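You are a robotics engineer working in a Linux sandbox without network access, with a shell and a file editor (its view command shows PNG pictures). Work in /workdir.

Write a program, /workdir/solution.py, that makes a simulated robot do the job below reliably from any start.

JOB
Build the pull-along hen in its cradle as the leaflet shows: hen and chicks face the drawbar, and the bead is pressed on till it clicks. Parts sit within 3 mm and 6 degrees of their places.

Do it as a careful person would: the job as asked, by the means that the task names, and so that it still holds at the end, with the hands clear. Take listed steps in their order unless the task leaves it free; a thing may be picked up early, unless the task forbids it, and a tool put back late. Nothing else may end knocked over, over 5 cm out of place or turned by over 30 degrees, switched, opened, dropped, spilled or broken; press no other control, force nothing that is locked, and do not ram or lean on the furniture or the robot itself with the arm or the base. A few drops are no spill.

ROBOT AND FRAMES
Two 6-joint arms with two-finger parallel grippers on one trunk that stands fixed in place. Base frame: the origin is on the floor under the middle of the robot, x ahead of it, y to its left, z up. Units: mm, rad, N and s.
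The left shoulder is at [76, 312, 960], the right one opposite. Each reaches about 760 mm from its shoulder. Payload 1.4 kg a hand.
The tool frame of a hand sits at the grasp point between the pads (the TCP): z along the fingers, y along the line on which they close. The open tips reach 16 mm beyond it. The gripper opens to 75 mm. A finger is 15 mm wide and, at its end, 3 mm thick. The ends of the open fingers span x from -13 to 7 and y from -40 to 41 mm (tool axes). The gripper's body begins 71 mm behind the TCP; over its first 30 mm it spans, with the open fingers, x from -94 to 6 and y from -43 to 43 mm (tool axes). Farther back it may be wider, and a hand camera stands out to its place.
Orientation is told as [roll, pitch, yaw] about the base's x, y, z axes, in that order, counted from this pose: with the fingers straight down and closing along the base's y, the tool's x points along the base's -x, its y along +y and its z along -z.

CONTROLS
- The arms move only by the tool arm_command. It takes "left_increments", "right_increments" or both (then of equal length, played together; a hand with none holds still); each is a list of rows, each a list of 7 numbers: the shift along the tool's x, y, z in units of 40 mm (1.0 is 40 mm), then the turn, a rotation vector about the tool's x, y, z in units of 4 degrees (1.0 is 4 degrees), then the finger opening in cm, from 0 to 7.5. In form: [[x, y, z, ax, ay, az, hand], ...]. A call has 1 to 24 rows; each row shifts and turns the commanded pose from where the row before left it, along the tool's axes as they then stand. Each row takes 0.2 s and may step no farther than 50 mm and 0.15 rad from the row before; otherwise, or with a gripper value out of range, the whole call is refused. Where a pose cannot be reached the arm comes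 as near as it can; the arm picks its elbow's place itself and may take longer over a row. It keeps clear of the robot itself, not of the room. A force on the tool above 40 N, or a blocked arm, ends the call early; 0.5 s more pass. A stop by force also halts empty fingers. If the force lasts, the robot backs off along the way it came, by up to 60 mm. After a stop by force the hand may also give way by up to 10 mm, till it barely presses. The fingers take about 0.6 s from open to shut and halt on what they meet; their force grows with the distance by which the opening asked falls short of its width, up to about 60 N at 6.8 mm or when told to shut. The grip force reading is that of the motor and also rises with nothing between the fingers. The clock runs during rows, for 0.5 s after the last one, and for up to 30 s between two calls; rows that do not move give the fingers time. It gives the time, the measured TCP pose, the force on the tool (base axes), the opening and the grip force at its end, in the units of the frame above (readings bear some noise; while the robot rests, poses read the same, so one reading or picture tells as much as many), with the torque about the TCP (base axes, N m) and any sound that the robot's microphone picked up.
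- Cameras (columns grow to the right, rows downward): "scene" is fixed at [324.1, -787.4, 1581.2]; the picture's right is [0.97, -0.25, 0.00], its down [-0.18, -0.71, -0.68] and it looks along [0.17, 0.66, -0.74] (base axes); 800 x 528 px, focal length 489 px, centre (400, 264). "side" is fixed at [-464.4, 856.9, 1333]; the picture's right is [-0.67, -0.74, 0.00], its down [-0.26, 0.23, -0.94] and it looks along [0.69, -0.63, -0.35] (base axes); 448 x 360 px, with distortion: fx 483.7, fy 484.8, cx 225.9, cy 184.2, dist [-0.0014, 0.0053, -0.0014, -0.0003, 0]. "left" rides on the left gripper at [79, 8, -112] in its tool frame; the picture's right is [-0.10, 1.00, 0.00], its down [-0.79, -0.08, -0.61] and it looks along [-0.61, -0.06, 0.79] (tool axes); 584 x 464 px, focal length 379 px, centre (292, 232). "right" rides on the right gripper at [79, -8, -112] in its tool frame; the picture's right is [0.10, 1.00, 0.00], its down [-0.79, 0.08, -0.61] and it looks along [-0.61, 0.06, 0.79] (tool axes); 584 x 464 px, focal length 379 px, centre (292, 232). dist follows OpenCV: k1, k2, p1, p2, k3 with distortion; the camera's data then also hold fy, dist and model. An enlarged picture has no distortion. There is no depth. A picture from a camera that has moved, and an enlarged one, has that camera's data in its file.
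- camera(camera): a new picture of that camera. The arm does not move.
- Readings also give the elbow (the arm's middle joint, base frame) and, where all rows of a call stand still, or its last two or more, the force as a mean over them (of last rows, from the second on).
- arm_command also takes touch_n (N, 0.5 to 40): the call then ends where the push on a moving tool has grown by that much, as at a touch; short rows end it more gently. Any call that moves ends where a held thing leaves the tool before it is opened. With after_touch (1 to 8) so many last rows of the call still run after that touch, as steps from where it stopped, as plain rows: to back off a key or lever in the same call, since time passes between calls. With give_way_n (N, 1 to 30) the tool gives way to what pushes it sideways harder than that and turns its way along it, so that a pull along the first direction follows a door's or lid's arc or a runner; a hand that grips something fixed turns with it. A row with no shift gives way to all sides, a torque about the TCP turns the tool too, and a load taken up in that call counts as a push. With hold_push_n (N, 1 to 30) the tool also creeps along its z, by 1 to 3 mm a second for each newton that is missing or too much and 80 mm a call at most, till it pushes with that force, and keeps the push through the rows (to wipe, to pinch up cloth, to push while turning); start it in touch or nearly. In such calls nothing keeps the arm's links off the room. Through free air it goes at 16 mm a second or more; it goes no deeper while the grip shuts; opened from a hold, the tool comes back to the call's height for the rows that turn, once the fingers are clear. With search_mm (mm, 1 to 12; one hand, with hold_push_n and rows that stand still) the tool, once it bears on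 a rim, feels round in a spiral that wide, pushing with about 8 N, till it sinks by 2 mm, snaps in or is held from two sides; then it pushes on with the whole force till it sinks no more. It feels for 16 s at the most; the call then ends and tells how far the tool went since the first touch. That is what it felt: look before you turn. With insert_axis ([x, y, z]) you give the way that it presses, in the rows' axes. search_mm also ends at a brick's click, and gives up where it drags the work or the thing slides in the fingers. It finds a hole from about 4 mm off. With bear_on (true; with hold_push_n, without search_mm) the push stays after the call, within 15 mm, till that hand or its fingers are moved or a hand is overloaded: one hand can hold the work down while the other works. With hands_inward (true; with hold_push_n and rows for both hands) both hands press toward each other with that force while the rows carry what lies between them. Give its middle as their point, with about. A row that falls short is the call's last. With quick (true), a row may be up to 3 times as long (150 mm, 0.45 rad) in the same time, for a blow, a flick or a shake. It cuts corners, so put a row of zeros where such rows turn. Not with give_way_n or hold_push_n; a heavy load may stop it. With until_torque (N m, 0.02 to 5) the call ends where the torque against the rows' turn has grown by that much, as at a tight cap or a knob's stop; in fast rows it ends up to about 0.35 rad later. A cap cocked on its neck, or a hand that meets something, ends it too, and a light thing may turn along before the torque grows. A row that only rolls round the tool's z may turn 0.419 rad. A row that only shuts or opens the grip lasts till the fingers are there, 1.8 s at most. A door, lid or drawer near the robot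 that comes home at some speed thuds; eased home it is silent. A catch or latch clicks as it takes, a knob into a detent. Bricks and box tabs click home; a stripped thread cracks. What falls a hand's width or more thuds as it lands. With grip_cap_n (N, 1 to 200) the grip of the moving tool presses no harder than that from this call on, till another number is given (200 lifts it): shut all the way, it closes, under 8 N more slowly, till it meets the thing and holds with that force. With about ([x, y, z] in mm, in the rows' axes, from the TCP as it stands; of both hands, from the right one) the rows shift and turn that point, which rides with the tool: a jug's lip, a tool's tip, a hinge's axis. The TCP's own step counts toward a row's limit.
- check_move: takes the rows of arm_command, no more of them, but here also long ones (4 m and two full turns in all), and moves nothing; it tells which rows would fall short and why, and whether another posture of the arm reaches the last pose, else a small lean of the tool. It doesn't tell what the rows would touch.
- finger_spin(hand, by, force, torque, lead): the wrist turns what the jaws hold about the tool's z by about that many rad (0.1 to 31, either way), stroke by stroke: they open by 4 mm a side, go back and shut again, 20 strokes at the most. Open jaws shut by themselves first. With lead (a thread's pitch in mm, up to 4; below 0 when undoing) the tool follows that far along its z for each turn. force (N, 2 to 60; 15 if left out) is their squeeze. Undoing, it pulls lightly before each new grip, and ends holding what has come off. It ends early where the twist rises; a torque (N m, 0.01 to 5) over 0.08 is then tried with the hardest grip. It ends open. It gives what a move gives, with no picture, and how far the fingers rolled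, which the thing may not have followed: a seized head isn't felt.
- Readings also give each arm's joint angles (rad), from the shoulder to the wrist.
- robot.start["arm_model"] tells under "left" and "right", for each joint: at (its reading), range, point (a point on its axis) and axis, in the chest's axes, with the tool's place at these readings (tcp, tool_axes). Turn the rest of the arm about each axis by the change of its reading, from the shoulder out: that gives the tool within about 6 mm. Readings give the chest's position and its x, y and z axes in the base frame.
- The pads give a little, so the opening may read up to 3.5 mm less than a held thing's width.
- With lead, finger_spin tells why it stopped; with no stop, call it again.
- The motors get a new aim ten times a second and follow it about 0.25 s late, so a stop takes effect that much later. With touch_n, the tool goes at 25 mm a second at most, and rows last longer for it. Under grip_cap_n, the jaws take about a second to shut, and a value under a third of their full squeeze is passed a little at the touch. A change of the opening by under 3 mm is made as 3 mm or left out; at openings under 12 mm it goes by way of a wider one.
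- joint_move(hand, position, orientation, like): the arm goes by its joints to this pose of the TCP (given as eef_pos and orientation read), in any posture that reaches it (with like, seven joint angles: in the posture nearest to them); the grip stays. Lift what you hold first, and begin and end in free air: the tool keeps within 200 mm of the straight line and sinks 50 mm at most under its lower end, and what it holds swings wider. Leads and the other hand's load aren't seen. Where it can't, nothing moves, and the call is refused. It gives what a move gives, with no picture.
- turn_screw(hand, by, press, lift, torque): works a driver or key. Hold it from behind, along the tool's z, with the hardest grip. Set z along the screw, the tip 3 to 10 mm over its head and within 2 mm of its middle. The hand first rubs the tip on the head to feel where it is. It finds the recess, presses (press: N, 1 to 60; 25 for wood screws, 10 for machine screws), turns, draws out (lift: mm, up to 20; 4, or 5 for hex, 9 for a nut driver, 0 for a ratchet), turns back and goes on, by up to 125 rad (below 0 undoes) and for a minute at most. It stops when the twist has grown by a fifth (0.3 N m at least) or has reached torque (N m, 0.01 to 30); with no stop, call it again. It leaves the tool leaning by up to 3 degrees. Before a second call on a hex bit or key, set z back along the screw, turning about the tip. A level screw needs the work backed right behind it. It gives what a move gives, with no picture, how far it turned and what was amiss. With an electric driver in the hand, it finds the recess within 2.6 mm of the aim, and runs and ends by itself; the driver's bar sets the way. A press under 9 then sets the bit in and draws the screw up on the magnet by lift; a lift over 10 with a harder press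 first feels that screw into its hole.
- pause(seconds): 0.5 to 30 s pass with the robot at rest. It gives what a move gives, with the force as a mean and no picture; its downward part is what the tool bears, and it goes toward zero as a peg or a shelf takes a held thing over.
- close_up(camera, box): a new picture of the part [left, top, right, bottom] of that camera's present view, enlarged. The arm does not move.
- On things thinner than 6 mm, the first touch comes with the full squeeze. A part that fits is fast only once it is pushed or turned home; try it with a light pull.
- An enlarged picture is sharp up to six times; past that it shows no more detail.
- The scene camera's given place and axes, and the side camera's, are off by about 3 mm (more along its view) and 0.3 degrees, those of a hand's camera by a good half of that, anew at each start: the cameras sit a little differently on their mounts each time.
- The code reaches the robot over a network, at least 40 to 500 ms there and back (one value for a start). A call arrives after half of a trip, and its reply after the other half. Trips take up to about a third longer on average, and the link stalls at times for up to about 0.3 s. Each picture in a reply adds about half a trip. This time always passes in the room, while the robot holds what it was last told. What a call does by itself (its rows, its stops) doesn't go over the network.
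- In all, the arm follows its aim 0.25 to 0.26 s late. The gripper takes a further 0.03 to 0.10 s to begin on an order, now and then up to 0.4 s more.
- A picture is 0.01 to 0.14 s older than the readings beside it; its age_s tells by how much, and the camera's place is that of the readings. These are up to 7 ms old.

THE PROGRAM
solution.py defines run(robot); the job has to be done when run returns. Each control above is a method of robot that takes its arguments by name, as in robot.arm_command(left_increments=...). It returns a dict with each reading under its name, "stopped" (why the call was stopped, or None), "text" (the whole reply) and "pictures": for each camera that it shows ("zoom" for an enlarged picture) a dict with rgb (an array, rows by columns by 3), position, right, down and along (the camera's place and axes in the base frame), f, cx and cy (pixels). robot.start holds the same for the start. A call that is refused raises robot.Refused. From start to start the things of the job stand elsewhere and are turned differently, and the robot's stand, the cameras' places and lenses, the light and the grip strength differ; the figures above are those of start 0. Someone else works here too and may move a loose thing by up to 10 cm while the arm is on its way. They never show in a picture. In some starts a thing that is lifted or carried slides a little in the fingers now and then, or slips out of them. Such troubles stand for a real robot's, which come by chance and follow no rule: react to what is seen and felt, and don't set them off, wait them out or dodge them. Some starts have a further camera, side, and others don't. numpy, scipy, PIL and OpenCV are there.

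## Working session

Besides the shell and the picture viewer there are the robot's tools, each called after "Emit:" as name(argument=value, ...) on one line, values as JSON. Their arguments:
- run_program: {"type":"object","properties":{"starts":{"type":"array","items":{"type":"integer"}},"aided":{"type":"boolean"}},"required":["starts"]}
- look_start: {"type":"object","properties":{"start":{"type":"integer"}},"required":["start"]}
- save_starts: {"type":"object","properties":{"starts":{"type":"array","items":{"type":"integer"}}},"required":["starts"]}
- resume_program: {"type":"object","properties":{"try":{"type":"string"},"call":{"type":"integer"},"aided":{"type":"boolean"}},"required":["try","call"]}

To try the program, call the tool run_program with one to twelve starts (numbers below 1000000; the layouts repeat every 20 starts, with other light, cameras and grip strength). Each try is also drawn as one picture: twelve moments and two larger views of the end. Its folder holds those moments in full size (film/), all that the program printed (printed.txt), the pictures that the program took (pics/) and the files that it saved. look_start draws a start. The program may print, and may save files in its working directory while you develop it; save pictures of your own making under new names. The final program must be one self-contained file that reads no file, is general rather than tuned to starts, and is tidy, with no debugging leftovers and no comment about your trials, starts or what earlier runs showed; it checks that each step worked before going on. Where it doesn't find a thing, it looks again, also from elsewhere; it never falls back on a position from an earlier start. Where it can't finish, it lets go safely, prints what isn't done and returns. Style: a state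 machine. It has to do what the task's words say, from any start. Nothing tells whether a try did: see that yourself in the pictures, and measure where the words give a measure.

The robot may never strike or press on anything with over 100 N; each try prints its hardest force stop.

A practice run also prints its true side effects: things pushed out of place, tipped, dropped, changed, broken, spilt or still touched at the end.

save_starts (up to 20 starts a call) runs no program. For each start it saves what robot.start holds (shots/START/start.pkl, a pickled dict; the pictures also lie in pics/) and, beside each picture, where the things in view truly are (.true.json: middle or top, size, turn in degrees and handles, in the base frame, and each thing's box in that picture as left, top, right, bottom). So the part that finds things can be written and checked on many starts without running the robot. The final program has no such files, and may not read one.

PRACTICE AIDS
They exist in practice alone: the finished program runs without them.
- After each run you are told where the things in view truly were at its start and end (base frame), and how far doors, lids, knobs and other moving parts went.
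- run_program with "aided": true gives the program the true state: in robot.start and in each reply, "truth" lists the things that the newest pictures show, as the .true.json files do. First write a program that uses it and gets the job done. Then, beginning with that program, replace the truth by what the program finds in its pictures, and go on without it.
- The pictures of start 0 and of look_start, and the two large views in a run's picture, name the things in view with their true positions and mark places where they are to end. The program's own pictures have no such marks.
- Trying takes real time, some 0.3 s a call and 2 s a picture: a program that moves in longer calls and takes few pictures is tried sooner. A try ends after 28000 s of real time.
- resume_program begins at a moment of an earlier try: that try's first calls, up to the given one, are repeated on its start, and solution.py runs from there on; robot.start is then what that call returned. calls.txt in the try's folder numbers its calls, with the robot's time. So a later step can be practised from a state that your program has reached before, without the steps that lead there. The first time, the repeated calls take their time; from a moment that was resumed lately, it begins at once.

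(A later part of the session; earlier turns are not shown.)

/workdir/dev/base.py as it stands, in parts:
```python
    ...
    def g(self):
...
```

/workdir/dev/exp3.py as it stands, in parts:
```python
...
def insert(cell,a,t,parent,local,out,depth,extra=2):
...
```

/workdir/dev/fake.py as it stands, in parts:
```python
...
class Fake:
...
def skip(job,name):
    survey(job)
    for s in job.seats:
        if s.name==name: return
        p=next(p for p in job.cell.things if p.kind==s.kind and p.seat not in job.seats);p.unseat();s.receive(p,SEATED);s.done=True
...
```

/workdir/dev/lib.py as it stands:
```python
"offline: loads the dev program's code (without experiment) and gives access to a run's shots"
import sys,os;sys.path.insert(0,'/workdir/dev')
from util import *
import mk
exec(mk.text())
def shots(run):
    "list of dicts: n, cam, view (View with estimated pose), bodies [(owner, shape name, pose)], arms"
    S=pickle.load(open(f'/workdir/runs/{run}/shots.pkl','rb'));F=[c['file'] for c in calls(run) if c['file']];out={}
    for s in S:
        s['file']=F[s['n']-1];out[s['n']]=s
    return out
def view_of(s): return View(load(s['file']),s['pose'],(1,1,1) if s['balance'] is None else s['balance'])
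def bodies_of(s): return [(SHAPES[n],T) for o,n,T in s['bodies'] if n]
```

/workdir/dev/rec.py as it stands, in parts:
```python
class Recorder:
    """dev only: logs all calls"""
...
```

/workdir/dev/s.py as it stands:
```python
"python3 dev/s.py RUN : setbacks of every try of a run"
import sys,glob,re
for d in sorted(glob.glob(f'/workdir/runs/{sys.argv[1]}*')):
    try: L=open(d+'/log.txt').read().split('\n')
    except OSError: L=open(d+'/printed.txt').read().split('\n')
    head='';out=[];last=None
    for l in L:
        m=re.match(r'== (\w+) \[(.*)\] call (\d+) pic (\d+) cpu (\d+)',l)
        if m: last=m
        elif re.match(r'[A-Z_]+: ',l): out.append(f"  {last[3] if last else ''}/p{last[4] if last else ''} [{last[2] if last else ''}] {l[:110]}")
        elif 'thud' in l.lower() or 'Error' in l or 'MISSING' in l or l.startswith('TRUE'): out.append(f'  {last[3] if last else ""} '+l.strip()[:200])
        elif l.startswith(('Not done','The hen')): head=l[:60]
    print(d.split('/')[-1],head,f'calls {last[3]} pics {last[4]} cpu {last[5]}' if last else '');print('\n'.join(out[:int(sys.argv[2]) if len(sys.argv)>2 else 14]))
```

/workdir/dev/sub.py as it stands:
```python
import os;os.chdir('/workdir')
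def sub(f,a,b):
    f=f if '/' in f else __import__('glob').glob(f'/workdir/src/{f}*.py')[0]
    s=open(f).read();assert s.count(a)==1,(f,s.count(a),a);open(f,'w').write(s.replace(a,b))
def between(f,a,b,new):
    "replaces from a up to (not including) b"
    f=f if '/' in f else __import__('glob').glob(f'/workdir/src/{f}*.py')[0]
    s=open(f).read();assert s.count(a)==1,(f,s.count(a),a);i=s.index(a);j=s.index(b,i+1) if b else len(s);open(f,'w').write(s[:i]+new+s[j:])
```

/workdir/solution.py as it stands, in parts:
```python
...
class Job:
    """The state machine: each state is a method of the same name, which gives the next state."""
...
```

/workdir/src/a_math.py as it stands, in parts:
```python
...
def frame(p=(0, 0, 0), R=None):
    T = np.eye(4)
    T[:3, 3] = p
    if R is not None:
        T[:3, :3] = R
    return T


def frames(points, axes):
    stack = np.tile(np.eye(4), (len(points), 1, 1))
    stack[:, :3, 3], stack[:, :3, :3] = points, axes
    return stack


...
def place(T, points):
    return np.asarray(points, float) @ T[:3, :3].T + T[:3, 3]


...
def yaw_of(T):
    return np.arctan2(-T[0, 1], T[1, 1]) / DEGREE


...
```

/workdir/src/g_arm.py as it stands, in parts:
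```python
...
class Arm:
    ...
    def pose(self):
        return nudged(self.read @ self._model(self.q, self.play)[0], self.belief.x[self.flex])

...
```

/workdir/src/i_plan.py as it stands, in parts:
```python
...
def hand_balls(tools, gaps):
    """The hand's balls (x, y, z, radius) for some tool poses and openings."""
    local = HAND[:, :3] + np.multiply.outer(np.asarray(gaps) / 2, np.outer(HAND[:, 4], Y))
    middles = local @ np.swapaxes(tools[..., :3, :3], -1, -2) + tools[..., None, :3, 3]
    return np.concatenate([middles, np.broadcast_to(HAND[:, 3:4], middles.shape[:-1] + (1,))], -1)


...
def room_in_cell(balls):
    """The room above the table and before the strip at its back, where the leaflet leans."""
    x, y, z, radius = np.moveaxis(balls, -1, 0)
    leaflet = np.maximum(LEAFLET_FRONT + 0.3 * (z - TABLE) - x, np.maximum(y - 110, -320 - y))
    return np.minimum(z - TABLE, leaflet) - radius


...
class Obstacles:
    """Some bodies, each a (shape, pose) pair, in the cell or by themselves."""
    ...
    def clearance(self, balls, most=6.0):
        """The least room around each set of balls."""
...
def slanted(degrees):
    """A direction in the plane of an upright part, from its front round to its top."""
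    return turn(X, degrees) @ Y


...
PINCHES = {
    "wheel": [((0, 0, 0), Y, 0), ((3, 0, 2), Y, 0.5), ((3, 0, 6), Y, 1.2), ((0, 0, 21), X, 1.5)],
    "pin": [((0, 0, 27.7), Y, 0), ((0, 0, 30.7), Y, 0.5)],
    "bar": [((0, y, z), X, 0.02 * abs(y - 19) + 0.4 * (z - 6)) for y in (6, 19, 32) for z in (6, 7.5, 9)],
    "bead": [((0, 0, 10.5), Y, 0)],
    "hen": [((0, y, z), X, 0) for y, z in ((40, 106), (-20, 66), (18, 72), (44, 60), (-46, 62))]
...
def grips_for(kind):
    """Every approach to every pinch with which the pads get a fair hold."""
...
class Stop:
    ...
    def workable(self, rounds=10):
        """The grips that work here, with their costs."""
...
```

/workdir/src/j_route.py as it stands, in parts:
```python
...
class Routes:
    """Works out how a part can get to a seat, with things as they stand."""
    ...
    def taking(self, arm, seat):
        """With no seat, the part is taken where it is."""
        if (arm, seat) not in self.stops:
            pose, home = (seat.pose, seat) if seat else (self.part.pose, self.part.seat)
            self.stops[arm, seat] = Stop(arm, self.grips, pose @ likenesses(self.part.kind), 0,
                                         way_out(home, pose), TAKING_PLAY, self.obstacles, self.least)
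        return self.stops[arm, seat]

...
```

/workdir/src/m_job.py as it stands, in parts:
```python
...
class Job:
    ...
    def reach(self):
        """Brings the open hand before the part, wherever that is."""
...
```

```bash
cd /workdir/dev && sed -n 12,40p ../src/d_parts.py | cut -c1-170; cat > t7.py <<'E'
import fake,lib
from fake import *
jobs={}
for st in (6,15,19,3,16):
    f=Fake(st);JOB=Job(Recorder(f));fake.JOB=JOB;skip(JOB,'blue feather');jobs[st]=JOB
P=np.array(OUTLINES['blue']) if 'OUTLINES' in globals() else None
for (y,z) in ((-2,8),(-3.5,12),(-5.5,16),(-8,20),(-10,23),(-12,26),(-16,30),(-20,32)):
  for a in (0,10,20,30,40,50,60,75):
    PINCHES['blue']=[((0,y,z),slanted(a),0)];grips_for.cache_clear()
    try: g=grips_for('blue')
    except TypeError: continue
    out=[]
    for st,JOB in jobs.items():
        p=next(p for p in JOB.cell.things if p.kind=='blue');R=Routes(JOB.cell,p,.4);arm=JOB.cell.arms['right'];s=R.taking(arm,None);n=np.isfinite(s.cost).sum();w=s.workable()
        out.append(f'{n}/{len(w.costs)} {w.costs.min() if len(w.costs) else 0:.1f}')
    print(y,z,a,len(g.costs),f'w {np.median(g.widths):.1f} c {g.costs.min():.1f}',' | '.join(out))
E
python3 t7.py
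```

```text
HEN_BREAST = [(27.3, 0), (26.2, 10.3), (40.1, 18.5), (51.9, 33.4), (57.8, 52.5), (57.8, 71.7), (55.8, 88.5),
              (59.8, 98.9), (58.9, 113.3), (52.9, 122)]
HEN_NECK = [(26.8, 122), (21.9, 110.2), (18.8, 95.2), (11.8, 83.2), (1.7, 78.1)]
HEN_RUMP = [(-59.1, 78.1), (-58.3, 52.8), (-52.3, 33.3), (-40.3, 18.1), (-26.3, 10.3), (-28.2, 0)]
WING = [(25.9, -9.1), (27, 4.6), (20.5, 15.5), (6.5, 18.9), (-12.7, 13.3), (-30.4, 13.2), (-21.9, -8.9),
        (-9.9, -17.9), (15.9, -18)]
CHICK = [(9.7, 0), (17.2, 6.2), (18.5, 16.3), (15.7, 24.2), (18, 33.8), (18.6, 37.7), (14.4, 44.4), (6.7, 46.5),
         (-0.3, 43), (-3.3, 35.6), (-2.3, 26.7), (-11.3, 23.8), (-21.3, 27), (-19.2, 16.5), (-17.5, 8.5), (-12.2, 0)]
COMB = [(13.6, 0), (19.2, 9.5), (17.3, 15.4), (12.3, 16.4), (7.2, 12.5), (5.3, 20.4), (0.3, 23.4), (-4.6, 20.4),
        (-6.7, 12.6), (-11.6, 16.5), (-16.6, 15.4), (-18.6, 9.4), (-13.4, 0)]
FEATHERS = {
    "teal": [(7.5, 0), (6.7, 15.2), (8.3, 31.3), (8.1, 41.5), (4.2, 51.6), (-2.9, 60.5), (-6.7, 60), (-11.2, 49.6),
             (-12.7, 39.4), (-10.7, 28.1), (-8, 17.1), (-7.3, 9.1), (-8, 0)],
    "orange": [(7.8, 0), (5.2, 16.8), (3.4, 32), (-0.6, 43), (-8.3, 51.5), (-19.4, 56.7), (-22.6, 54.4),
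               (-22.2, 44.3), (-19.7, 34.3), (-13.8, 23.7), (-9.9, 16.1), (-8, 9.5), (-7.8, 0)],
    "blue": [(7.3, 0), (3.7, 12.6), (-0.2, 23.4), (-3.9, 30.6), (-10.8, 38.1), (-21.1, 41.5), (-32.3, 39.5),
             (-33.7, 36), (-29.5, 28.7), (-24.4, 22.5), (-13.8, 14.6), (-9.5, 8.1), (-8.6, 0)],
}
# From the fingertip back: z, the span along x, and the inner and the outer face.
FINGER = np.array([
    (16, -3.9, 6.7, 0, 2.8), (11, -8.6, 6.7, 0, 3.6), (6, -13.1, 6.7, 0, 4.6), (-5, -23.2, 6.7, 0.5, 6.3),
    (-15, -32.1, 6.7, 1.1, 9.1), (-25, -41, 6.7, 1.8, 13.5), (-35, -51.6, 6.7, 2.4, 17.6),
    (-45, -68, 6.7, 2.9, 21.8), (-50, -86.7, 6.7, 3.3, 23.8), (-58, -94, 6.7, 3.7, 27)])
# Each limb's radius and length.
LIMBS = {"upper arm": (46, 264), "elbow": (46, 60), "forearm": (40, 245), "wrist": (44, 74), "wrist motor": (36, 48)}


def tenon(width, depth):
    half = width / 2
-2 8 10 3 w 17.2 c 3.3 0/0 0.0 | 0/0 0.0 | 0/0 0.0 | 0/0 0.0 | 0/0 0.0
-2 8 20 217 w 15.9 c 0.0 1/0 0.0 | 1/0 0.0 | 1/0 0.0 | 1/0 0.0 | 1/0 0.0
-2 8 30 126 w 21.1 c 0.0 10/0 0.0 | 14/0 0.0 | 2/0 0.0 | 22/0 0.0 | 27/0 0.0
-2 8 40 2 w 21.1 c 3.5 0/0 0.0 | 0/0 0.0 | 0/0 0.0 | 0/0 0.0 | 0/0 0.0
-2 8 60 1 w 35.7 c 3.0 0/0 0.0 | 0/0 0.0 | 0/0 0.0 | 0/0 0.0 | 0/0 0.0
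-2 8 75 138 w 48.3 c 1.5 11/0 0.0 | 19/0 0.0 | 1/0 0.0 | 27/0 0.0 | 30/0 0.0
-3.5 12 10 2 w 18.0 c 3.4 0/0 0.0 | 0/0 0.0 | 0/0 0.0 | 0/0 0.0 | 0/0 0.0
-3.5 12 20 59 w 15.9 c 0.0 0/0 0.0 | 0/0 0.0 | 0/0 0.0 | 0/0 0.0 | 0/0 0.0
-3.5 12 30 136 w 21.6 c 0.0 11/0 0.0 | 15/0 0.0 | 3/0 0.0 | 23/0 0.0 | 31/0 0.0
-3.5 12 50 1 w 24.5 c 3.4 0/0 0.0 | 0/0 0.0 | 0/0 0.0 | 0/0 0.0 | 0/0 0.0
-3.5 12 75 96 w 48.2 c 2.1 7/0 0.0 | 11/0 0.0 | 2/0 0.0 | 15/0 0.0 | 15/0 0.0
-5.5 16 20 5 w 25.4 c 0.1 0/0 0.0 | 0/0 0.0 | 0/0 0.0 | 0/0 0.0 | 0/0 0.0
-5.5 16 30 172 w 22.0 c 0.0 11/0 0.0 | 16/0 0.0 | 4/0 0.0 | 24/0 0.0 | 31/0 0.0
-5.5 16 40 41 w 20.3 c 0.6 0/0 0.0 | 0/0 0.0 | 0/0 0.0 | 0/0 0.0 | 2/0 0.0
-5.5 16 50 2 w 25.7 c 3.6 0/0 0.0 | 0/0 0.0 | 0/0 0.0 | 0/0 0.0 | 0/0 0.0
-5.5 16 60 17 w 29.7 c 2.8 0/0 0.0 | 0/0 0.0 | 0/0 0.0 | 0/0 0.0 | 0/0 0.0
-5.5 16 75 44 w 48.6 c 2.6 5/0 0.0 | 9/0 0.0 | 0/0 0.0 | 11/0 0.0 | 12/0 0.0
-8 20 10 1 w 26.4 c 3.3 0/0 0.0 | 0/0 0.0 | 0/0 0.0 | 0/0 0.0 | 0/0 0.0
-8 20 20 55 w 23.5 c 0.3 0/0 0.0 | 0/0 0.0 | 0/0 0.0 | 0/0 0.0 | 0/0 0.0
-8 20 30 254 w 22.3 c 0.0 11/0 0.0 | 17/0 0.0 | 3/0 0.0 | 25/4 3.6 | 31/7 3.2
-8 20 40 193 w 20.6 c 0.0 6/0 0.0 | 9/0 0.0 | 2/0 0.0 | 13/3 2.7 | 17/7 2.3
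-8 20 50 2 w 21.5 c 3.6 0/0 0.0 | 0/0 0.0 | 0/0 0.0 | 0/0 0.0 | 0/0 0.0
-8 20 60 6 w 30.3 c 3.1 0/0 0.0 | 0/0 0.0 | 0/0 0.0 | 0/0 0.0 | 0/0 0.0
-8 20 75 150 w 48.3 c 1.9 14/0 0.0 | 15/0 0.0 | 8/0 0.0 | 10/0 0.0 | 5/0 0.0
-10 23 0 3 w 34.9 c 3.1 0/0 0.0 | 0/0 0.0 | 0/0 0.0 | 0/0 0.0 | 0/0 0.0
-10 23 10 2 w 29.4 c 3.6 0/0 0.0 | 0/0 0.0 | 0/0 0.0 | 0/0 0.0 | 0/0 0.0
-10 23 20 99 w 24.7 c 1.1 0/0 0.0 | 0/0 0.0 | 0/0 0.0 | 0/0 0.0 | 0/0 0.0
-10 23 30 393 w 22.5 c 0.0 12/0 0.0 | 18/1 5.2 | 4/0 0.0 | 26/9 2.5 | 32/15 2.4
-10 23 40 281 w 20.8 c 0.0 12/0 0.0 | 18/0 0.0 | 4/0 0.0 | 26/7 1.5 | 33/14 1.3
-10 23 50 60 w 20.7 c 0.6 0/0 0.0 | 0/0 0.0 | 0/0 0.0 | 0/0 0.0 | 1/1 4.8
-10 23 60 6 w 24.1 c 3.5 0/0 0.0 | 0/0 0.0 | 0/0 0.0 | 0/0 0.0 | 0/0 0.0
-10 23 75 210 w 48.3 c 1.8 21/0 0.0 | 21/0 0.0 | 9/0 0.0 | 11/0 0.0 | 5/0 0.0
-12 26 0 21 w 35.0 c 2.8 0/0 0.0 | 0/0 0.0 | 0/0 0.0 | 0/0 0.0 | 0/0 0.0
-12 26 10 22 w 29.5 c 3.1 0/0 0.0 | 0/0 0.0 | 0/0 0.0 | 0/0 0.0 | 0/0 0.0
-12 26 20 175 w 25.9 c 1.5 0/0 0.0 | 0/0 0.0 | 0/0 0.0 | 0/0 0.0 | 0/0 0.0
-12 26 30 458 w 22.9 c 0.6 13/0 0.0 | 19/2 4.6 | 5/0 0.0 | 27/10 2.1 | 33/16 2.0
-12 26 40 334 w 20.9 c 0.0 13/0 0.0 | 19/0 0.0 | 5/0 0.0 | 27/8 1.1 | 33/14 1.0
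-12 26 50 199 w 20.7 c 0.0 7/0 0.0 | 10/0 0.0 | 3/0 0.0 | 14/3 1.6 | 17/6 1.4
-12 26 60 40 w 22.4 c 2.6 0/0 0.0 | 0/0 0.0 | 0/0 0.0 | 0/0 0.0 | 0/0 0.0
-12 26 75 189 w 48.3 c 1.9 13/0 0.0 | 15/0 0.0 | 2/0 0.0 | 10/0 0.0 | 12/0 0.0
-16 30 0 43 w 34.5 c 2.0 1/0 0.0 | 1/0 0.0 | 1/0 0.0 | 1/0 0.0 | 4/3 2.8
-16 30 10 50 w 29.9 c 2.6 1/0 0.0 | 1/0 0.0 | 1/0 0.0 | 1/0 0.0 | 1/0 0.0
-16 30 20 316 w 26.3 c 2.1 8/0 0.0 | 11/3 4.6 | 5/0 0.0 | 14/6 4.1 | 18/10 3.7
-16 30 30 449 w 23.1 c 1.0 15/0 0.0 | 21/3 3.7 | 7/0 0.0 | 28/10 1.9 | 35/17 1.8
-16 30 40 356 w 20.9 c 0.0 14/0 0.0 | 20/1 3.3 | 4/0 0.0 | 28/9 0.7 | 34/15 0.6
-16 30 50 322 w 20.7 c 0.0 14/0 0.0 | 20/0 0.0 | 4/0 0.0 | 28/7 1.1 | 34/13 0.8
-16 30 60 185 w 21.6 c 0.0 9/0 0.0 | 13/0 0.0 | 5/0 0.0 | 17/3 1.7 | 17/5 1.7
-16 30 75 108 w 48.5 c 0.6 9/0 0.0 | 6/0 0.0 | 0/0 0.0 | 0/0 0.0 | 0/0 0.0
-20 32 0 37 w 34.0 c 1.8 1/0 0.0 | 1/0 0.0 | 1/0 0.0 | 1/0 0.0 | 1/0 0.0
-20 32 10 85 w 29.3 c 2.4 1/1 5.0 | 2/2 4.4 | 0/0 0.0 | 5/5 3.0 | 5/5 2.9
-20 32 20 306 w 26.3 c 2.3 15/0 0.0 | 18/2 3.9 | 10/0 0.0 | 22/6 3.3 | 26/10 3.2
-20 32 30 391 w 23.0 c 0.6 10/0 0.0 | 13/2 3.7 | 5/0 0.0 | 16/5 2.3 | 24/13 1.6
-20 32 40 365 w 20.8 c 0.0 15/0 0.0 | 21/3 3.3 | 5/0 0.0 | 29/11 0.7 | 35/17 0.6
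-20 32 50 342 w 20.7 c 0.0 16/0 0.0 | 22/0 0.0 | 6/0 0.0 | 30/8 0.9 | 36/14 0.8
-20 32 60 298 w 21.2 c 0.0 18/0 0.0 | 26/0 0.0 | 10/0 0.0 | 32/5 1.6 | 35/11 1.1
-20 32 75 79 w 48.4 c 0.0 12/0 0.0 | 12/0 0.0 | 2/0 0.0 | 5/0 0.0 | 0/0 0.0
```

```bash
cd /workdir/dev && cat > t8.py <<'E'
import fake,lib
from fake import *
PINCHES['blue']+=[((0,y,z),slanted(a),1) for y,z,a in ((-16,30,30),(-20,32,40),(-20,32,20),(-20,32,10),(-24,33,0),(-24,33,50),(-25,34,65),(-24,35,80),(-27,34,-10))]
for st in (6,15,19):
    f=Fake(st);JOB=Job(Recorder(f));fake.JOB=JOB;skip(JOB,'blue feather');cell=JOB.cell
    p=next(p for p in JOB.cell.things if p.kind=='blue');R=Routes(JOB.cell,p,.4);arm=JOB.cell.arms['right'];s=R.taking(arm,None)
    ok=np.nonzero(np.isfinite(s.cost[:,0]))[0];g=R.grips;tools=p.pose@g.frames[ok];w=g.widths[ok]
    rooms={}
    for t in cell.things:
        if t is not p and np.linalg.norm(t.pose[:3,3]-p.pose[:3,3])<260:
            o=Obstacles([(t.shape,t.pose)],False)
            rooms[t.kind+str(len(rooms))]=np.min([o.clearance(hand_balls(tools@frame(-b*Z),w+10),10) for b in (0,12,30)],0)
    rooms['table']=np.min([room_in_cell(hand_balls(tools@frame(-b*Z),w+10)).min(1) for b in (0,12,30)],0)
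    A=np.array([*rooms.values()]);names=[*rooms]
    print(st,'yaw',round(yaw_of(p.pose)),len(ok))
    for k in np.argsort(-A.min(0))[:8]:
        print('  ',f'room {A[:,k].min():.1f}',names[A[:,k].argmin()],'dir',tools[k,:3,2],'close',g.frames[ok[k]][:3,1],'at',place(g.frames[ok[k]],8*Z),'w',w[k].round(1),'reach',arm.reach(tools[k])[1].round(1),'cost',(s.cost[ok[k],0]+g.costs[ok[k]]).round(1))
E
python3 t8.py
```

```text
6 yaw 1 119
   room 2.3 chick6 dir [ 0.7   0.14 -0.7 ] close [0.   0.98 0.17] at [ -2.59 -18.45  33.95] w 29.3 reach 18.4 cost 4.7
   room -1.5 chick6 dir [ 0.74  0.24 -0.63] close [0.   0.94 0.34] at [ -2.67 -18.98  33.98] w 26.3 reach 12.7 cost 6.0
   room -7.8 chick6 dir [ 0.77  0.23 -0.59] close [-0.    0.94  0.34] at [ -2.75 -18.93  33.85] w 26.3 reach 24.2 cost 5.0
   room -10.1 chick6 dir [ 0.96  0.25 -0.11] close [-0.    0.42  0.91] at [ -3.07 -25.42  33.42] w 20.1 reach 48.2 cost 2.7
   room -10.2 chick6 dir [ 0.77  0.33 -0.55] close [-0.    0.87  0.5 ] at [ -2.75 -17.36  30.8 ] w 23.1 reach 10.2 cost 5.8
   room -10.8 tray20 dir [ 0.96  0.25 -0.11] close [-0.    0.42  0.91] at [  1.35 -22.9   32.15] w 20.8 reach 49.1 cost 2.1
   room -11.0 chick6 dir [ 0.77  0.23 -0.59] close [-0.    0.94  0.34] at [  0.14 -17.15  29.84] w 26.7 reach 23.1 cost 4.9
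   room -11.6 chick6 dir [ 0.89  0.17 -0.43] close [0.   0.94 0.34] at [ -2.97 -18.72  33.28] w 26.3 reach 65.2 cost 4.9
15 yaw -5 153
   room 10.0 tray20 dir [ 0.7   0.31 -0.64] close [0.   0.87 0.5 ] at [ -2.5  -17.57  31.15] w 23.1 reach 8.7 cost 6.0
   room 10.0 tray20 dir [ 0.6   0.09 -0.8 ] close [0.   0.98 0.17] at [ -2.3  -18.52  34.33] w 29.3 reach 8.2 cost 6.2
   room 10.0 tray20 dir [ 0.65  0.21 -0.73] close [-0.    0.94  0.34] at [ -2.4  -19.11  34.36] w 26.3 reach 7.5 cost 7.1
   room 8.7 chick6 dir [ 0.75  0.39 -0.54] close [-0.    0.77  0.64] at [ -2.59 -20.36  33.85] w 20.8 reach 8.8 cost 4.4
   room 7.4 chick6 dir [ 0.69  0.19 -0.7 ] close [-0.    0.94  0.34] at [ -0.33 -17.13  29.87] w 26.6 reach 19.3 cost 4.7
   room 6.5 chick6 dir [ 0.7   0.31 -0.64] close [0.   0.87 0.5 ] at [ -0.33 -15.16  27.04] w 23.1 reach 8.3 cost 5.1
   room 4.4 chick6 dir [ 0.74  0.29 -0.61] close [0.   0.87 0.5 ] at [ -2.59 -17.5   31.04] w 23.1 reach 21.5 cost 4.3
   room 4.1 chick6 dir [ 0.75  0.39 -0.54] close [-0.    0.77  0.64] at [ -0.17 -17.32  30.33] w 20.9 reach 8.6 cost 3.9
19 yaw 26 111
   room 3.5 teal1 dir [ 0.27 -0.57 -0.78] close [1. 0. 0.] at [  0.   -16.6   33.91] w 9.8 reach 4.3 cost 4.8
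   room -3.7 teal1 dir [ 0.29 -0.6  -0.74] close [1. 0. 0.] at [  0.   -16.5   33.78] w 9.8 reach 12.6 cost 2.3
   room -5.0 teal1 dir [ 0.25 -0.53 -0.81] close [1. 0. 0.] at [-0.   -4.7  21.04] w 9.8 reach 4.2 cost 5.1
   room -6.6 teal1 dir [ 0.29 -0.6  -0.74] close [1. 0. 0.] at [ -0.05 -18.67  29.01] w 9.9 reach 12.0 cost 1.9
   room -10.1 chick6 dir [ 0.77  0.63 -0.11] close [-0.    0.42  0.91] at [ -3.07 -25.42  33.42] w 20.1 reach 9.7 cost 5.4
   room -10.6 teal1 dir [ 0.31 -0.64 -0.71] close [1. 0. 0.] at [  0.   -16.41  33.65] w 9.8 reach 20.8 cost 1.5
   room -10.8 teal1 dir [ 0.31 -0.64 -0.71] close [1. 0. 0.] at [ -0.05 -18.83  29.  ] w 9.9 reach 20.0 cost 1.0
   room -10.8 tray20 dir [ 0.77  0.63 -0.11] close [-0.    0.42  0.91] at [  1.35 -22.9   32.15] w 20.8 reach 10.1 cost 4.5
```

```bash
cd /workdir && python3 - <<'E'
import sys;sys.path.insert(0,'dev')
from sub import *
between('i_plan','    "teal": [((0, -2, 44)','    "comb": [((0, 0.4','''    "teal": [((0, -2, 44), X, 0), ((0, -1, 26), X, 0.3), ((0, -1, 10), X, 0.5), ((0, -2, 39.4), Y, 1),
             ((0, -2, 45), Y, 1.2)],
    "orange": [((0, -12, 44), X, 0), ((0, -4, 26), X, 0.3), ((0, -1, 10), X, 0.5),
               ((0, -9.5, 37.4), slanted(21), 1), ((0, -11, 43), slanted(10), 1.2), ((0, -12, 45), slanted(21), 1.2)],
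    "blue": [((0, -19, 32), X, 0), ((0, -7, 19), X, 0.3), ((0, -2, 6), X, 0.5), ((0, -12, 26), slanted(45), 1)]
            + [((0, -18, 31), slanted(a), 1) for a in (10, 15, 22, 30, 40)],
''')
E
cd dev; (for s in 6 19; do FROM="blue feather" UNTIL="first chick" STOP=3 python3 fake.py $s 2>&1| grep -E "^[A-Z_]+: |->.*cost|START|Trace|Error"; done > /tmp/a.txt &  for s in 15 7; do FROM="blue feather" UNTIL="first chick" STOP=3 python3 fake.py $s 2>&1| grep -E "^[A-Z_]+: |->.*cost|START|Trace|Error"; done; wait; cat /tmp/a.txt)
```

```text
   -> blue feather right cost 4.9 grip w 20.9 dir [ 0.75  0.39 -0.54]
   -> blue feather right cost 0.6 put blue feather [0. 0. 0. 0. 0. 0.]
   -> orange feather right cost 17.9 grip w 20.9 dir [ 0.69  0.2  -0.69]
   -> orange feather left cost 16.3 grip w 9.9 dir [-0.08 -0.91 -0.41] MEET
   -> orange feather right cost 8.7 grip w 9.8 dir [-0.06  0.99 -0.11] MEET
   -> orange feather right cost 1.5 put orange feather [0. 0. 0. 0. 0. 0.]
   -> teal feather right cost 20.4 grip w 21.0 dir [ 0.63 -0.06 -0.78]
   -> teal feather left cost 18.7 grip w 9.9 dir [0.05 0.5  0.87] MEET
   -> teal feather right cost 9.8 grip w 9.9 dir [ 0.77  0.58 -0.28] MEET
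   -> teal feather right cost 3.1 put teal feather [0. 0. 0. 0. 0. 0.]
   -> comb right cost 6.0 grip w 37.8 dir [ 0.67 -0.06 -0.74]
   -> comb right cost 0.7 put comb [0. 0. 0. 0. 0. 0.]
   -> first chick right cost 1.0 grip w 14.2 dir [ 0.03  0.31 -0.95]
START 15 rows 802 calls 144 cpu 47 setbacks 0
   -> blue feather right cost 3.4 grip w 20.9 dir [ 0.7   0.46 -0.54]
   -> blue feather right cost 0.6 put blue feather [0. 0. 0. 0. 0. 0.]
   -> orange feather right cost 17.9 grip w 20.9 dir [ 0.58  0.3  -0.76]
   -> orange feather left cost 16.1 grip w 9.9 dir [ 0.01 -0.91 -0.41] MEET
   -> orange feather right cost 8.7 grip w 9.8 dir [ 0.02  0.99 -0.14] MEET
   -> orange feather right cost 1.5 put orange feather [0. 0. 0. 0. 0. 0.]
   -> teal feather right cost 19.8 grip w 9.9 dir [ 0.   -0.21 -0.98]
   -> teal feather left cost 18.0 grip w 9.9 dir [ 0.01 -0.99  0.16] MEET
   -> teal feather right cost 11.1 grip w 9.9 dir [-0.67  0.74  0.02] MEET
   -> teal feather right cost 3.1 put teal feather [0. 0. 0. 0. 0. 0.]
   -> comb right cost 6.1 grip w 37.8 dir [ 0.67  0.01 -0.74]
   -> comb right cost 0.7 put comb [0. 0. 0. 0. 0. 0.]
   -> first chick right cost 0.9 grip w 14.2 dir [-0.    0.31 -0.95]
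START 7 rows 782 calls 145 cpu 45 setbacks 0
   -> blue feather right cost 8.4 grip w 28.0 dir [ 0.7   0.2  -0.68]
   -> blue feather right cost 0.4 put blue feather [0. 0. 0. 0. 0. 0.]
   -> orange feather right cost 18.0 grip w 20.9 dir [ 0.66  0.28 -0.69]
   -> orange feather left cost 16.3 grip w 9.9 dir [ 0.02 -0.91 -0.41] MEET
   -> orange feather right cost 8.7 grip w 9.8 dir [-0.06  0.99 -0.11] MEET
   -> orange feather right cost 1.5 put orange feather [0. 0. 0. 0. 0. 0.]
   -> teal feather right cost 20.1 grip w 21.0 dir [ 0.63  0.01 -0.78]
   -> teal feather left cost 18.7 grip w 9.9 dir [-0.01  0.5   0.87] MEET
   -> teal feather right cost 9.8 grip w 9.9 dir [ 0.77  0.58 -0.28] MEET
   -> teal feather right cost 3.1 put teal feather [0. 0. 0. 0. 0. 0.]
   -> comb right cost 6.0 grip w 37.8 dir [ 0.67  0.01 -0.74]
   -> comb right cost 0.7 put comb [0. 0. 0. 0. 0. 0.]
   -> first chick right cost 1.0 grip w 14.2 dir [-0.01  0.26 -0.97]
START 6 rows 811 calls 144 cpu 47 setbacks 0
   -> blue feather right cost 21.9 grip w 9.8 dir [ 0.27 -0.57 -0.78]
   -> blue feather left cost 16.5 grip w 9.9 dir [ 0.32 -0.67  0.67] MEET
   -> blue feather right cost 8.9 grip w 20.9 dir [0.73 0.51 0.46] MEET
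   -> blue feather right cost 1.0 put blue feather [0. 0. 0. 0. 0. 0.]
   -> orange feather right cost 19.0 grip w 20.9 dir [ 0.53  0.54 -0.66]
   -> orange feather left cost 16.3 grip w 9.9 dir [-0.2   0.41  0.89] MEET
   -> orange feather right cost 8.0 grip w 9.9 dir [ 0.66  0.75 -0.09] MEET
   -> orange feather right cost 1.3 put orange feather [0. 0. 0. 0. 0. 0.]
   -> teal feather right cost 20.5 grip w 20.9 dir [ 0.49  0.24 -0.84]
   -> teal feather left cost 18.3 grip w 9.9 dir [ 0.43 -0.89  0.16] MEET
   -> teal feather right cost 11.1 grip w 9.9 dir [-0.39  0.92  0.1 ] MEET
   -> teal feather right cost 3.1 put teal feather [0. 0. 0. 0. 0. 0.]
   -> comb right cost 6.2 grip w 37.8 dir [ 0.6   0.29 -0.74]
   -> comb right cost 0.7 put comb [0. 0. 0. 0. 0. 0.]
   -> first chick right cost 1.0 grip w 14.2 dir [-0.09  0.19 -0.98]
START 19 rows 944 calls 172 cpu 56 setbacks 0
```

```bash
cd /workdir && dev/b full; cd dev; rm -f fk/*; cp -r ../src /tmp/src_036; (nohup nice -n 19 sh -c 'for s in 26 35 39 32 28 22 31 20 36 37 24 25 27 29 30 33 34 38 21 23; do STOP=14 python3 fake.py $s > fk/$s.txt 2>&1; done' >/dev/null 2>&1 &)
```

```text
(no output)
```

Emit:
run_program(starts=[24,25,26,9,10,11], aided=true)

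```text
start 24: the program ran to its end; ended at 1557 s after 1021 calls; force stops 0; side effects: toy wing1 is still touched; picture: runs/036_start24/film.png
truly, at the start (base frame, mm): red wheel middle [633.0, 260.0, 773.0], turned -113.0 degrees; walnut linchpin middle [573.0, 312.0, 763.0], turned -113.0 degrees; red wheel middle [595.0, 173.0, 773.0], turned -113.0 degrees; walnut linchpin middle [555.0, 268.0, 763.0], turned -113.0 degrees; red wheel middle [697.0, 232.0, 773.0], turned -113.0 degrees; walnut linchpin middle [536.0, 224.0, 763.0], turned -113.0 degrees; red wheel middle [660.0, 146.0, 773.0], turned -113.0 degrees; walnut linchpin middle [517.0, 180.0, 763.0], turned -113.0 degrees; walnut drawbar middle [423.0, 296.0, 745.0], turned -55.0 degrees; wooden hen middle [611.0, -393.0, 816.0], turned -63.0 degrees; walnut wing middle [477.0, -460.0, 764.0], turned -63.0 degrees; walnut wing middle [512.0, -527.0, 764.0], turned -63.0 degrees; red comb middle [447.0, -401.0, 768.0], turned -63.0 degrees; teal tail feather middle [510.0, -361.0, 786.0], turned -63.0 degrees; orange tail feather middle [544.0, -426.0, 784.0], turned -63.0 degrees; blue tail feather middle [578.0, -492.0, 776.0], turned -63.0 degrees
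truly, at the end (base frame, mm): red wheel middle [590.0, 9.0, 785.0], turned -90.0 degrees; walnut linchpin middle [611.0, 9.0, 791.0], turned -113.0 degrees; red wheel middle [509.0, -208.0, 785.0], turned -90.0 degrees; walnut linchpin middle [487.0, 8.0, 791.0], turned -112.0 degrees; red wheel middle [507.0, 8.0, 785.0], turned -90.0 degrees; walnut linchpin middle [488.0, -209.0, 791.0], turned -156.0 degrees; red wheel middle [591.0, -207.0, 785.0], turned -90.0 degrees; walnut linchpin middle [612.0, -208.0, 791.0], turned -159.0 degrees; walnut drawbar middle [548.0, 75.0, 802.0], turned -89.0 degrees; wooden hen middle [546.0, -27.0, 850.0], turned -90.0 degrees; walnut wing middle [477.0, -460.0, 764.0], turned -63.0 degrees; walnut wing middle [586.0, -35.0, 847.0], turned -90.0 degrees; red comb middle [447.0, -401.0, 768.0], turned -63.0 degrees; teal tail feather middle [511.0, -361.0, 786.0], turned -63.0 degrees; orange tail feather middle [544.0, -426.0, 784.0], turned -63.0 degrees; blue tail feather middle [578.0, -492.0, 776.0], turned -63.0 degrees

start 25: the program ran to its end; ended at 80 s after 63 calls; force stops 0; side effects: none; picture: runs/036_start25/film.png
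truly, at the start (base frame, mm): red wheel middle [612.0, 277.0, 773.0], turned -116.0 degrees; walnut linchpin middle [555.0, 332.0, 763.0], turned -116.0 degrees; red wheel middle [571.0, 192.0, 773.0], turned -116.0 degrees; walnut linchpin middle [534.0, 288.0, 763.0], turned -116.0 degrees; red wheel middle [675.0, 246.0, 773.0], turned -116.0 degrees; walnut linchpin middle [513.0, 245.0, 763.0], turned -116.0 degrees; red wheel middle [634.0, 161.0, 773.0], turned -116.0 degrees; walnut linchpin middle [493.0, 202.0, 763.0], turned -116.0 degrees; walnut drawbar middle [410.0, 244.0, 745.0], turned -79.0 degrees; wooden hen middle [658.0, -411.0, 816.0], turned -83.0 degrees; walnut wing middle [509.0, -425.0, 764.0], turned -83.0 degrees; walnut wing middle [517.0, -500.0, 764.0], turned -83.0 degrees; red comb middle [501.0, -359.0, 768.0], turned -83.0 degrees; teal tail feather middle [575.0, -345.0, 786.0], turned -83.0 degrees; orange tail feather middle [583.0, -418.0, 784.0], turned -83.0 degrees; blue tail feather middle [592.0, -491.0, 776.0], turned -83.0 degrees
truly, at the end (base frame, mm): red wheel middle [612.0, 277.0, 773.0], turned -116.0 degrees; walnut linchpin middle [555.0, 332.0, 763.0], turned -116.0 degrees; red wheel middle [571.0, 192.0, 773.0], turned -116.0 degrees; walnut linchpin middle [534.0, 288.0, 763.0], turned -116.0 degrees; red wheel middle [675.0, 246.0, 773.0], turned -116.0 degrees; walnut linchpin middle [513.0, 245.0, 763.0], turned -116.0 degrees; red wheel middle [634.0, 161.0, 773.0], turned -116.0 degrees; walnut linchpin middle [493.0, 202.0, 763.0], turned -116.0 degrees; walnut drawbar middle [410.0, 244.0, 745.0], turned -79.0 degrees; wooden hen middle [658.0, -411.0, 816.0], turned -83.0 degrees; walnut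 wing middle [509.0, -425.0, 764.0], turned -83.0 degrees; walnut wing middle [517.0, -500.0, 764.0], turned -83.0 degrees; red comb middle [501.0, -359.0, 768.0], turned -83.0 degrees; teal tail feather middle [575.0, -345.0, 786.0], turned -83.0 degrees; orange tail feather middle [583.0, -418.0, 784.0], turned -83.0 degrees; blue tail feather middle [592.0, -491.0, 776.0], turned -83.0 degrees

start 26: the program ran to its end; ended at 1803 s after 1272 calls; force stops 0; side effects: none; picture: runs/036_start26/film.png
truly, at the start (base frame, mm): red wheel middle [561.0, 314.0, 773.0], turned -72.0 degrees; walnut linchpin middle [482.0, 315.0, 763.0], turned -72.0 degrees; red wheel middle [590.0, 225.0, 773.0], turned -72.0 degrees; walnut linchpin middle [497.0, 270.0, 763.0], turned -72.0 degrees; red wheel middle [628.0, 335.0, 773.0], turned -72.0 degrees; walnut linchpin middle [511.0, 224.0, 763.0], turned -72.0 degrees; red wheel middle [656.0, 246.0, 773.0], turned -72.0 degrees; walnut linchpin middle [526.0, 178.0, 763.0], turned -72.0 degrees; walnut drawbar middle [374.0, 319.0, 745.0], turned -94.0 degrees; wooden hen middle [712.0, -474.0, 816.0], turned -89.0 degrees; walnut wing middle [562.0, -474.0, 764.0], turned -89.0 degrees; walnut wing middle [564.0, -550.0, 764.0], turned -89.0 degrees; red comb middle [561.0, -408.0, 768.0], turned -89.0 degrees; teal tail feather middle [636.0, -401.0, 786.0], turned -89.0 degrees; orange tail feather middle [637.0, -474.0, 784.0], turned -89.0 degrees; blue tail feather middle [639.0, -548.0, 776.0], turned -89.0 degrees
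truly, at the end (base frame, mm): red wheel middle [509.0, -208.0, 785.0], turned -90.0 degrees; walnut linchpin middle [488.0, 8.0, 791.0], turned -77.0 degrees; red wheel middle [591.0, -208.0, 785.0], turned -90.0 degrees; walnut linchpin middle [611.0, 8.0, 790.0], turned -65.0 degrees; red wheel middle [590.0, 8.0, 785.0], turned -90.0 degrees; walnut linchpin middle [488.0, -208.0, 791.0], turned -128.0 degrees; red wheel middle [508.0, 8.0, 785.0], turned -90.0 degrees; walnut linchpin middle [612.0, -208.0, 790.0], turned -113.0 degrees; walnut drawbar middle [548.0, 74.0, 802.0], turned -90.0 degrees; wooden hen middle [549.0, -28.0, 850.0], turned -90.0 degrees; walnut wing middle [442.0, 59.0, 745.0], turned -179.0 degrees; walnut wing middle [564.0, -550.0, 764.0], turned -89.0 degrees; red comb middle [561.0, -408.0, 768.0], turned -89.0 degrees; teal tail feather middle [636.0, -401.0, 786.0], turned -89.0 degrees; orange tail feather middle [637.0, -474.0, 784.0], turned -89.0 degrees; blue tail feather middle [639.0, -548.0, 776.0], turned -89.0 degrees

start 9: the program ran to its end; ended at 2042 s after 1279 calls; force stops 3, the hardest at 44 N; side effects: none; picture: runs/036_start9/film.png
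truly, at the start (base frame, mm): red wheel middle [610.0, 265.0, 773.0], turned -88.0 degrees; walnut linchpin middle [534.0, 287.0, 763.0], turned -88.0 degrees; red wheel middle [613.0, 171.0, 773.0], turned -88.0 degrees; walnut linchpin middle [536.0, 239.0, 763.0], turned -88.0 degrees; red wheel middle [680.0, 267.0, 773.0], turned -88.0 degrees; walnut linchpin middle [537.0, 191.0, 763.0], turned -88.0 degrees; red wheel middle [683.0, 173.0, 773.0], turned -88.0 degrees; walnut linchpin middle [539.0, 143.0, 763.0], turned -88.0 degrees; walnut drawbar middle [454.0, 188.0, 745.0], turned -87.0 degrees; wooden hen middle [601.0, -450.0, 816.0], turned -92.0 degrees; walnut wing middle [451.0, -443.0, 764.0], turned -92.0 degrees; walnut wing middle [448.0, -519.0, 764.0], turned -92.0 degrees; red comb middle [453.0, -377.0, 768.0], turned -92.0 degrees; teal tail feather middle [528.0, -373.0, 786.0], turned -92.0 degrees; orange tail feather middle [526.0, -446.0, 784.0], turned -92.0 degrees; blue tail feather middle [523.0, -520.0, 776.0], turned -92.0 degrees
truly, at the end (base frame, mm): red wheel middle [508.0, -208.0, 785.0], turned -90.0 degrees; walnut linchpin middle [487.0, 9.0, 791.0], turned -90.0 degrees; red wheel middle [590.0, -208.0, 785.0], turned -90.0 degrees; walnut linchpin middle [611.0, 9.0, 790.0], turned -77.0 degrees; red wheel middle [590.0, 8.0, 785.0], turned -90.0 degrees; walnut linchpin middle [487.0, -208.0, 791.0], turned -155.0 degrees; red wheel middle [508.0, 9.0, 785.0], turned -90.0 degrees; walnut linchpin middle [611.0, -208.0, 791.0], turned -124.0 degrees; walnut drawbar middle [549.0, 75.0, 802.0], turned -90.0 degrees; wooden hen middle [549.0, -27.0, 850.0], turned -90.0 degrees; walnut wing middle [565.0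, -31.0, 843.0], turned -90.0 degrees; walnut wing middle [534.0, -31.0, 843.0], turned -90.0 degrees; red comb middle [549.0, 6.0, 924.0], turned -90.0 degrees; teal tail feather middle [550.0, -45.0, 898.0], turned -90.0 degrees; orange tail feather middle [550.0, -68.0, 896.0], turned -90.0 degrees; blue tail feather middle [550.0, -93.0, 888.0], turned -90.0 degrees

start 10: the program ran to its end; ended at 167 s after 112 calls; force stops 0; side effects: toy wheel0 is still touched; picture: runs/036_start10/film.png
truly, at the start (base frame, mm): red wheel middle [565.0, 250.0, 773.0], turned -86.0 degrees; walnut linchpin middle [488.0, 269.0, 763.0], turned -86.0 degrees; red wheel middle [572.0, 156.0, 773.0], turned -86.0 degrees; walnut linchpin middle [492.0, 221.0, 763.0], turned -86.0 degrees; red wheel middle [635.0, 255.0, 773.0], turned -86.0 degrees; walnut linchpin middle [495.0, 173.0, 763.0], turned -86.0 degrees; red wheel middle [642.0, 161.0, 773.0], turned -86.0 degrees; walnut linchpin middle [499.0, 125.0, 763.0], turned -86.0 degrees; walnut drawbar middle [397.0, 293.0, 745.0], turned -100.0 degrees; wooden hen middle [621.0, -499.0, 816.0], turned -118.0 degrees; walnut wing middle [491.0, -425.0, 764.0], turned -118.0 degrees; walnut wing middle [455.0, -492.0, 764.0], turned -118.0 degrees; red comb middle [522.0, -367.0, 768.0], turned -118.0 degrees; teal tail feather middle [591.0, -398.0, 786.0], turned -118.0 degrees; orange tail feather middle [556.0, -462.0, 784.0], turned -118.0 degrees; blue tail feather middle [521.0, -527.0, 776.0], turned -118.0 degrees
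truly, at the end (base frame, mm): red wheel middle [462.0, -216.0, 776.0], turned -89.0 degrees; walnut linchpin middle [488.0, 269.0, 763.0], turned -86.0 degrees; red wheel middle [590.0, -208.0, 785.0], turned -91.0 degrees; walnut linchpin middle [492.0, 221.0, 763.0], turned -86.0 degrees; red wheel middle [634.0, 255.0, 773.0], turned -86.0 degrees; walnut linchpin middle [495.0, 173.0, 763.0], turned -86.0 degrees; red wheel middle [642.0, 161.0, 773.0], turned -86.0 degrees; walnut linchpin middle [499.0, 125.0, 763.0], turned -86.0 degrees; walnut drawbar middle [397.0, 293.0, 745.0], turned -100.0 degrees; wooden hen middle [621.0, -499.0, 816.0], turned -118.0 degrees; walnut wing middle [491.0, -425.0, 764.0], turned -118.0 degrees; walnut wing middle [455.0, -492.0, 764.0], turned -118.0 degrees; red comb middle [522.0, -367.0, 768.0], turned -118.0 degrees; teal tail feather middle [591.0, -398.0, 786.0], turned -118.0 degrees; orange tail feather middle [556.0, -462.0, 784.0], turned -118.0 degrees; blue tail feather middle [521.0, -527.0, 776.0], turned -118.0 degrees

start 11: the program ran to its end; ended at 1694 s after 1156 calls; force stops 0; side effects: none; picture: runs/036_start11/film.png
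truly, at the start (base frame, mm): red wheel middle [634.0, 327.0, 773.0], turned -97.0 degrees; walnut linchpin middle [563.0, 361.0, 763.0], turned -97.0 degrees; red wheel middle [623.0, 234.0, 773.0], turned -97.0 degrees; walnut linchpin middle [557.0, 313.0, 763.0], turned -97.0 degrees; red wheel middle [704.0, 318.0, 773.0], turned -97.0 degrees; walnut linchpin middle [551.0, 266.0, 763.0], turned -97.0 degrees; red wheel middle [692.0, 225.0, 773.0], turned -97.0 degrees; walnut linchpin middle [545.0, 218.0, 763.0], turned -97.0 degrees; walnut drawbar middle [474.0, 223.0, 745.0], turned -76.0 degrees; wooden hen middle [612.0, -488.0, 816.0], turned -100.0 degrees; walnut wing middle [465.0, -458.0, 764.0], turned -100.0 degrees; walnut wing middle [451.0, -533.0, 764.0], turned -100.0 degrees; red comb middle [477.0, -393.0, 768.0], turned -100.0 degrees; teal tail feather middle [552.0, -401.0, 786.0], turned -100.0 degrees; orange tail feather middle [539.0, -473.0, 784.0], turned -100.0 degrees; blue tail feather middle [525.0, -546.0, 776.0], turned -100.0 degrees
truly, at the end (base frame, mm): red wheel middle [508.0, -209.0, 785.0], turned -90.0 degrees; walnut linchpin middle [611.0, -209.0, 790.0], turned -137.0 degrees; red wheel middle [590.0, -209.0, 785.0], turned -90.0 degrees; walnut linchpin middle [612.0, 7.0, 790.0], turned -102.0 degrees; red wheel middle [507.0, 7.0, 785.0], turned -90.0 degrees; walnut linchpin middle [489.0, 7.0, 790.0], turned -89.0 degrees; red wheel middle [593.0, 7.0, 785.0], turned -90.0 degrees; walnut linchpin middle [487.0, -209.0, 791.0], turned -154.0 degrees; walnut drawbar middle [551.0, 73.0, 802.0], turned -91.0 degrees; wooden hen middle [550.0, -28.0, 850.0], turned -90.0 degrees; walnut wing middle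 [533.0, -32.0, 843.0], turned -90.0 degrees; walnut wing middle [565.0, -32.0, 843.0], turned -90.0 degrees; red comb middle [550.0, 4.0, 924.0], turned -90.0 degrees; teal tail feather middle [549.0, -46.0, 898.0], turned -95.0 degrees; orange tail feather middle [549.0, -69.0, 896.0], turned -90.0 degrees; blue tail feather middle [549.0, -94.0, 888.0], turned -90.0 degrees
```

```bash
cd /workdir && python3 dev/s.py 036 | cut -c1-220; tail -qn1 dev/fk/*.txt | cut -c1-100; grep -h "^Not done" dev/fk/*.txt | cut -c1-60
```

```text
036_start10 Not done: rear left wheel, front right wheel, front left whe calls 112 pics 40 cpu 44
  103/p40 [rear left wheel] APPROACH: the left arm was stopped: too near the robot
  105/p40 [rear left wheel] APPROACH: the left arm was stopped: too near the robot
  106/p40 [rear left wheel] APPROACH: the right arm was stopped: too near the robot
  109/p40 [rear left wheel] APPROACH: the left arm was stopped: too near the robot
  111/p40 [rear left wheel] APPROACH: the left arm was stopped: too near the robot
036_start11 The hen is built. calls 1154 pics 383 cpu 270
  603/p184 [hen] GRASP: the right arm was stopped: stopped in row 6 (right hand): the held thing left the tool; the commanded p
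  617/p187 [hen] GRASP: the right arm was stopped: stopped in row 5 (right hand): the held thing left the tool; the commanded p
036_start24 Not done: right wing, left wing, blue feather, orange feathe calls 1021 pics 346 cpu 263
  1014/p344 [right wing] ENTER: the wing does not go in
036_start25 Not done: rear right wheel, rear left wheel, front right whe calls 63 pics 41 cpu 16
  0 found ['cradle MISSING', 'tray1 MISSING', 'tray2 MISSING', 'bar MISSING', ('bead', [501.9, -336.4, 740.0], np.float64(41.6))]
  29/p23 [rear right wheel] SEARCH: the cradle is nowhere to be seen
  46/p32 [rear right wheel] SEARCH: the cradle is nowhere to be seen
036_start26 Not done: right wing, left wing, blue feather, orange feathe calls 1270 pics 456 cpu 398
  972/p341 [right wing] ENTER: the wing does not go in
  1113/p402 [right wing] ENTER: the wing does not go in
036_start9 The hen is built. calls 1277 pics 444 cpu 342
  1036/p341 [teal feather] REACH: the right arm was stopped: stopped in row 9 (right hand): the force on the tool passed its limit at 44 
  1038/p341 [teal feather] REACH: the right arm was stopped: stopped in row 2 (right hand): the force on the tool passed its limit at 40 
  1039/p341 [teal feather] REACH: the right arm was stopped: stopped in row 2 (right hand): the force on the tool passed its limit at 40 
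START 20 rows 3661 calls 738 cpu 270 setbacks 0
START 22 rows 3977 calls 836 cpu 338 setbacks 4
START 26 rows 3811 calls 760 cpu 383 setbacks 4
START 28 rows 3357 calls 697 cpu 281 setbacks 1
START 31 rows 3630 calls 749 cpu 236 setbacks 2
START 32 rows 3260 calls 672 cpu 271 setbacks 2
START 35 rows 3713 calls 735 cpu 317 setbacks 2
START 36 rows 3572 calls 713 cpu 258 setbacks 2
== reach [blue feather] call 508 pic 0 cpu 157START 39 rows 2620 calls 537 cpu 409 setbacks 10
Not done: blue feather, orange feather, teal feather, comb, 
```

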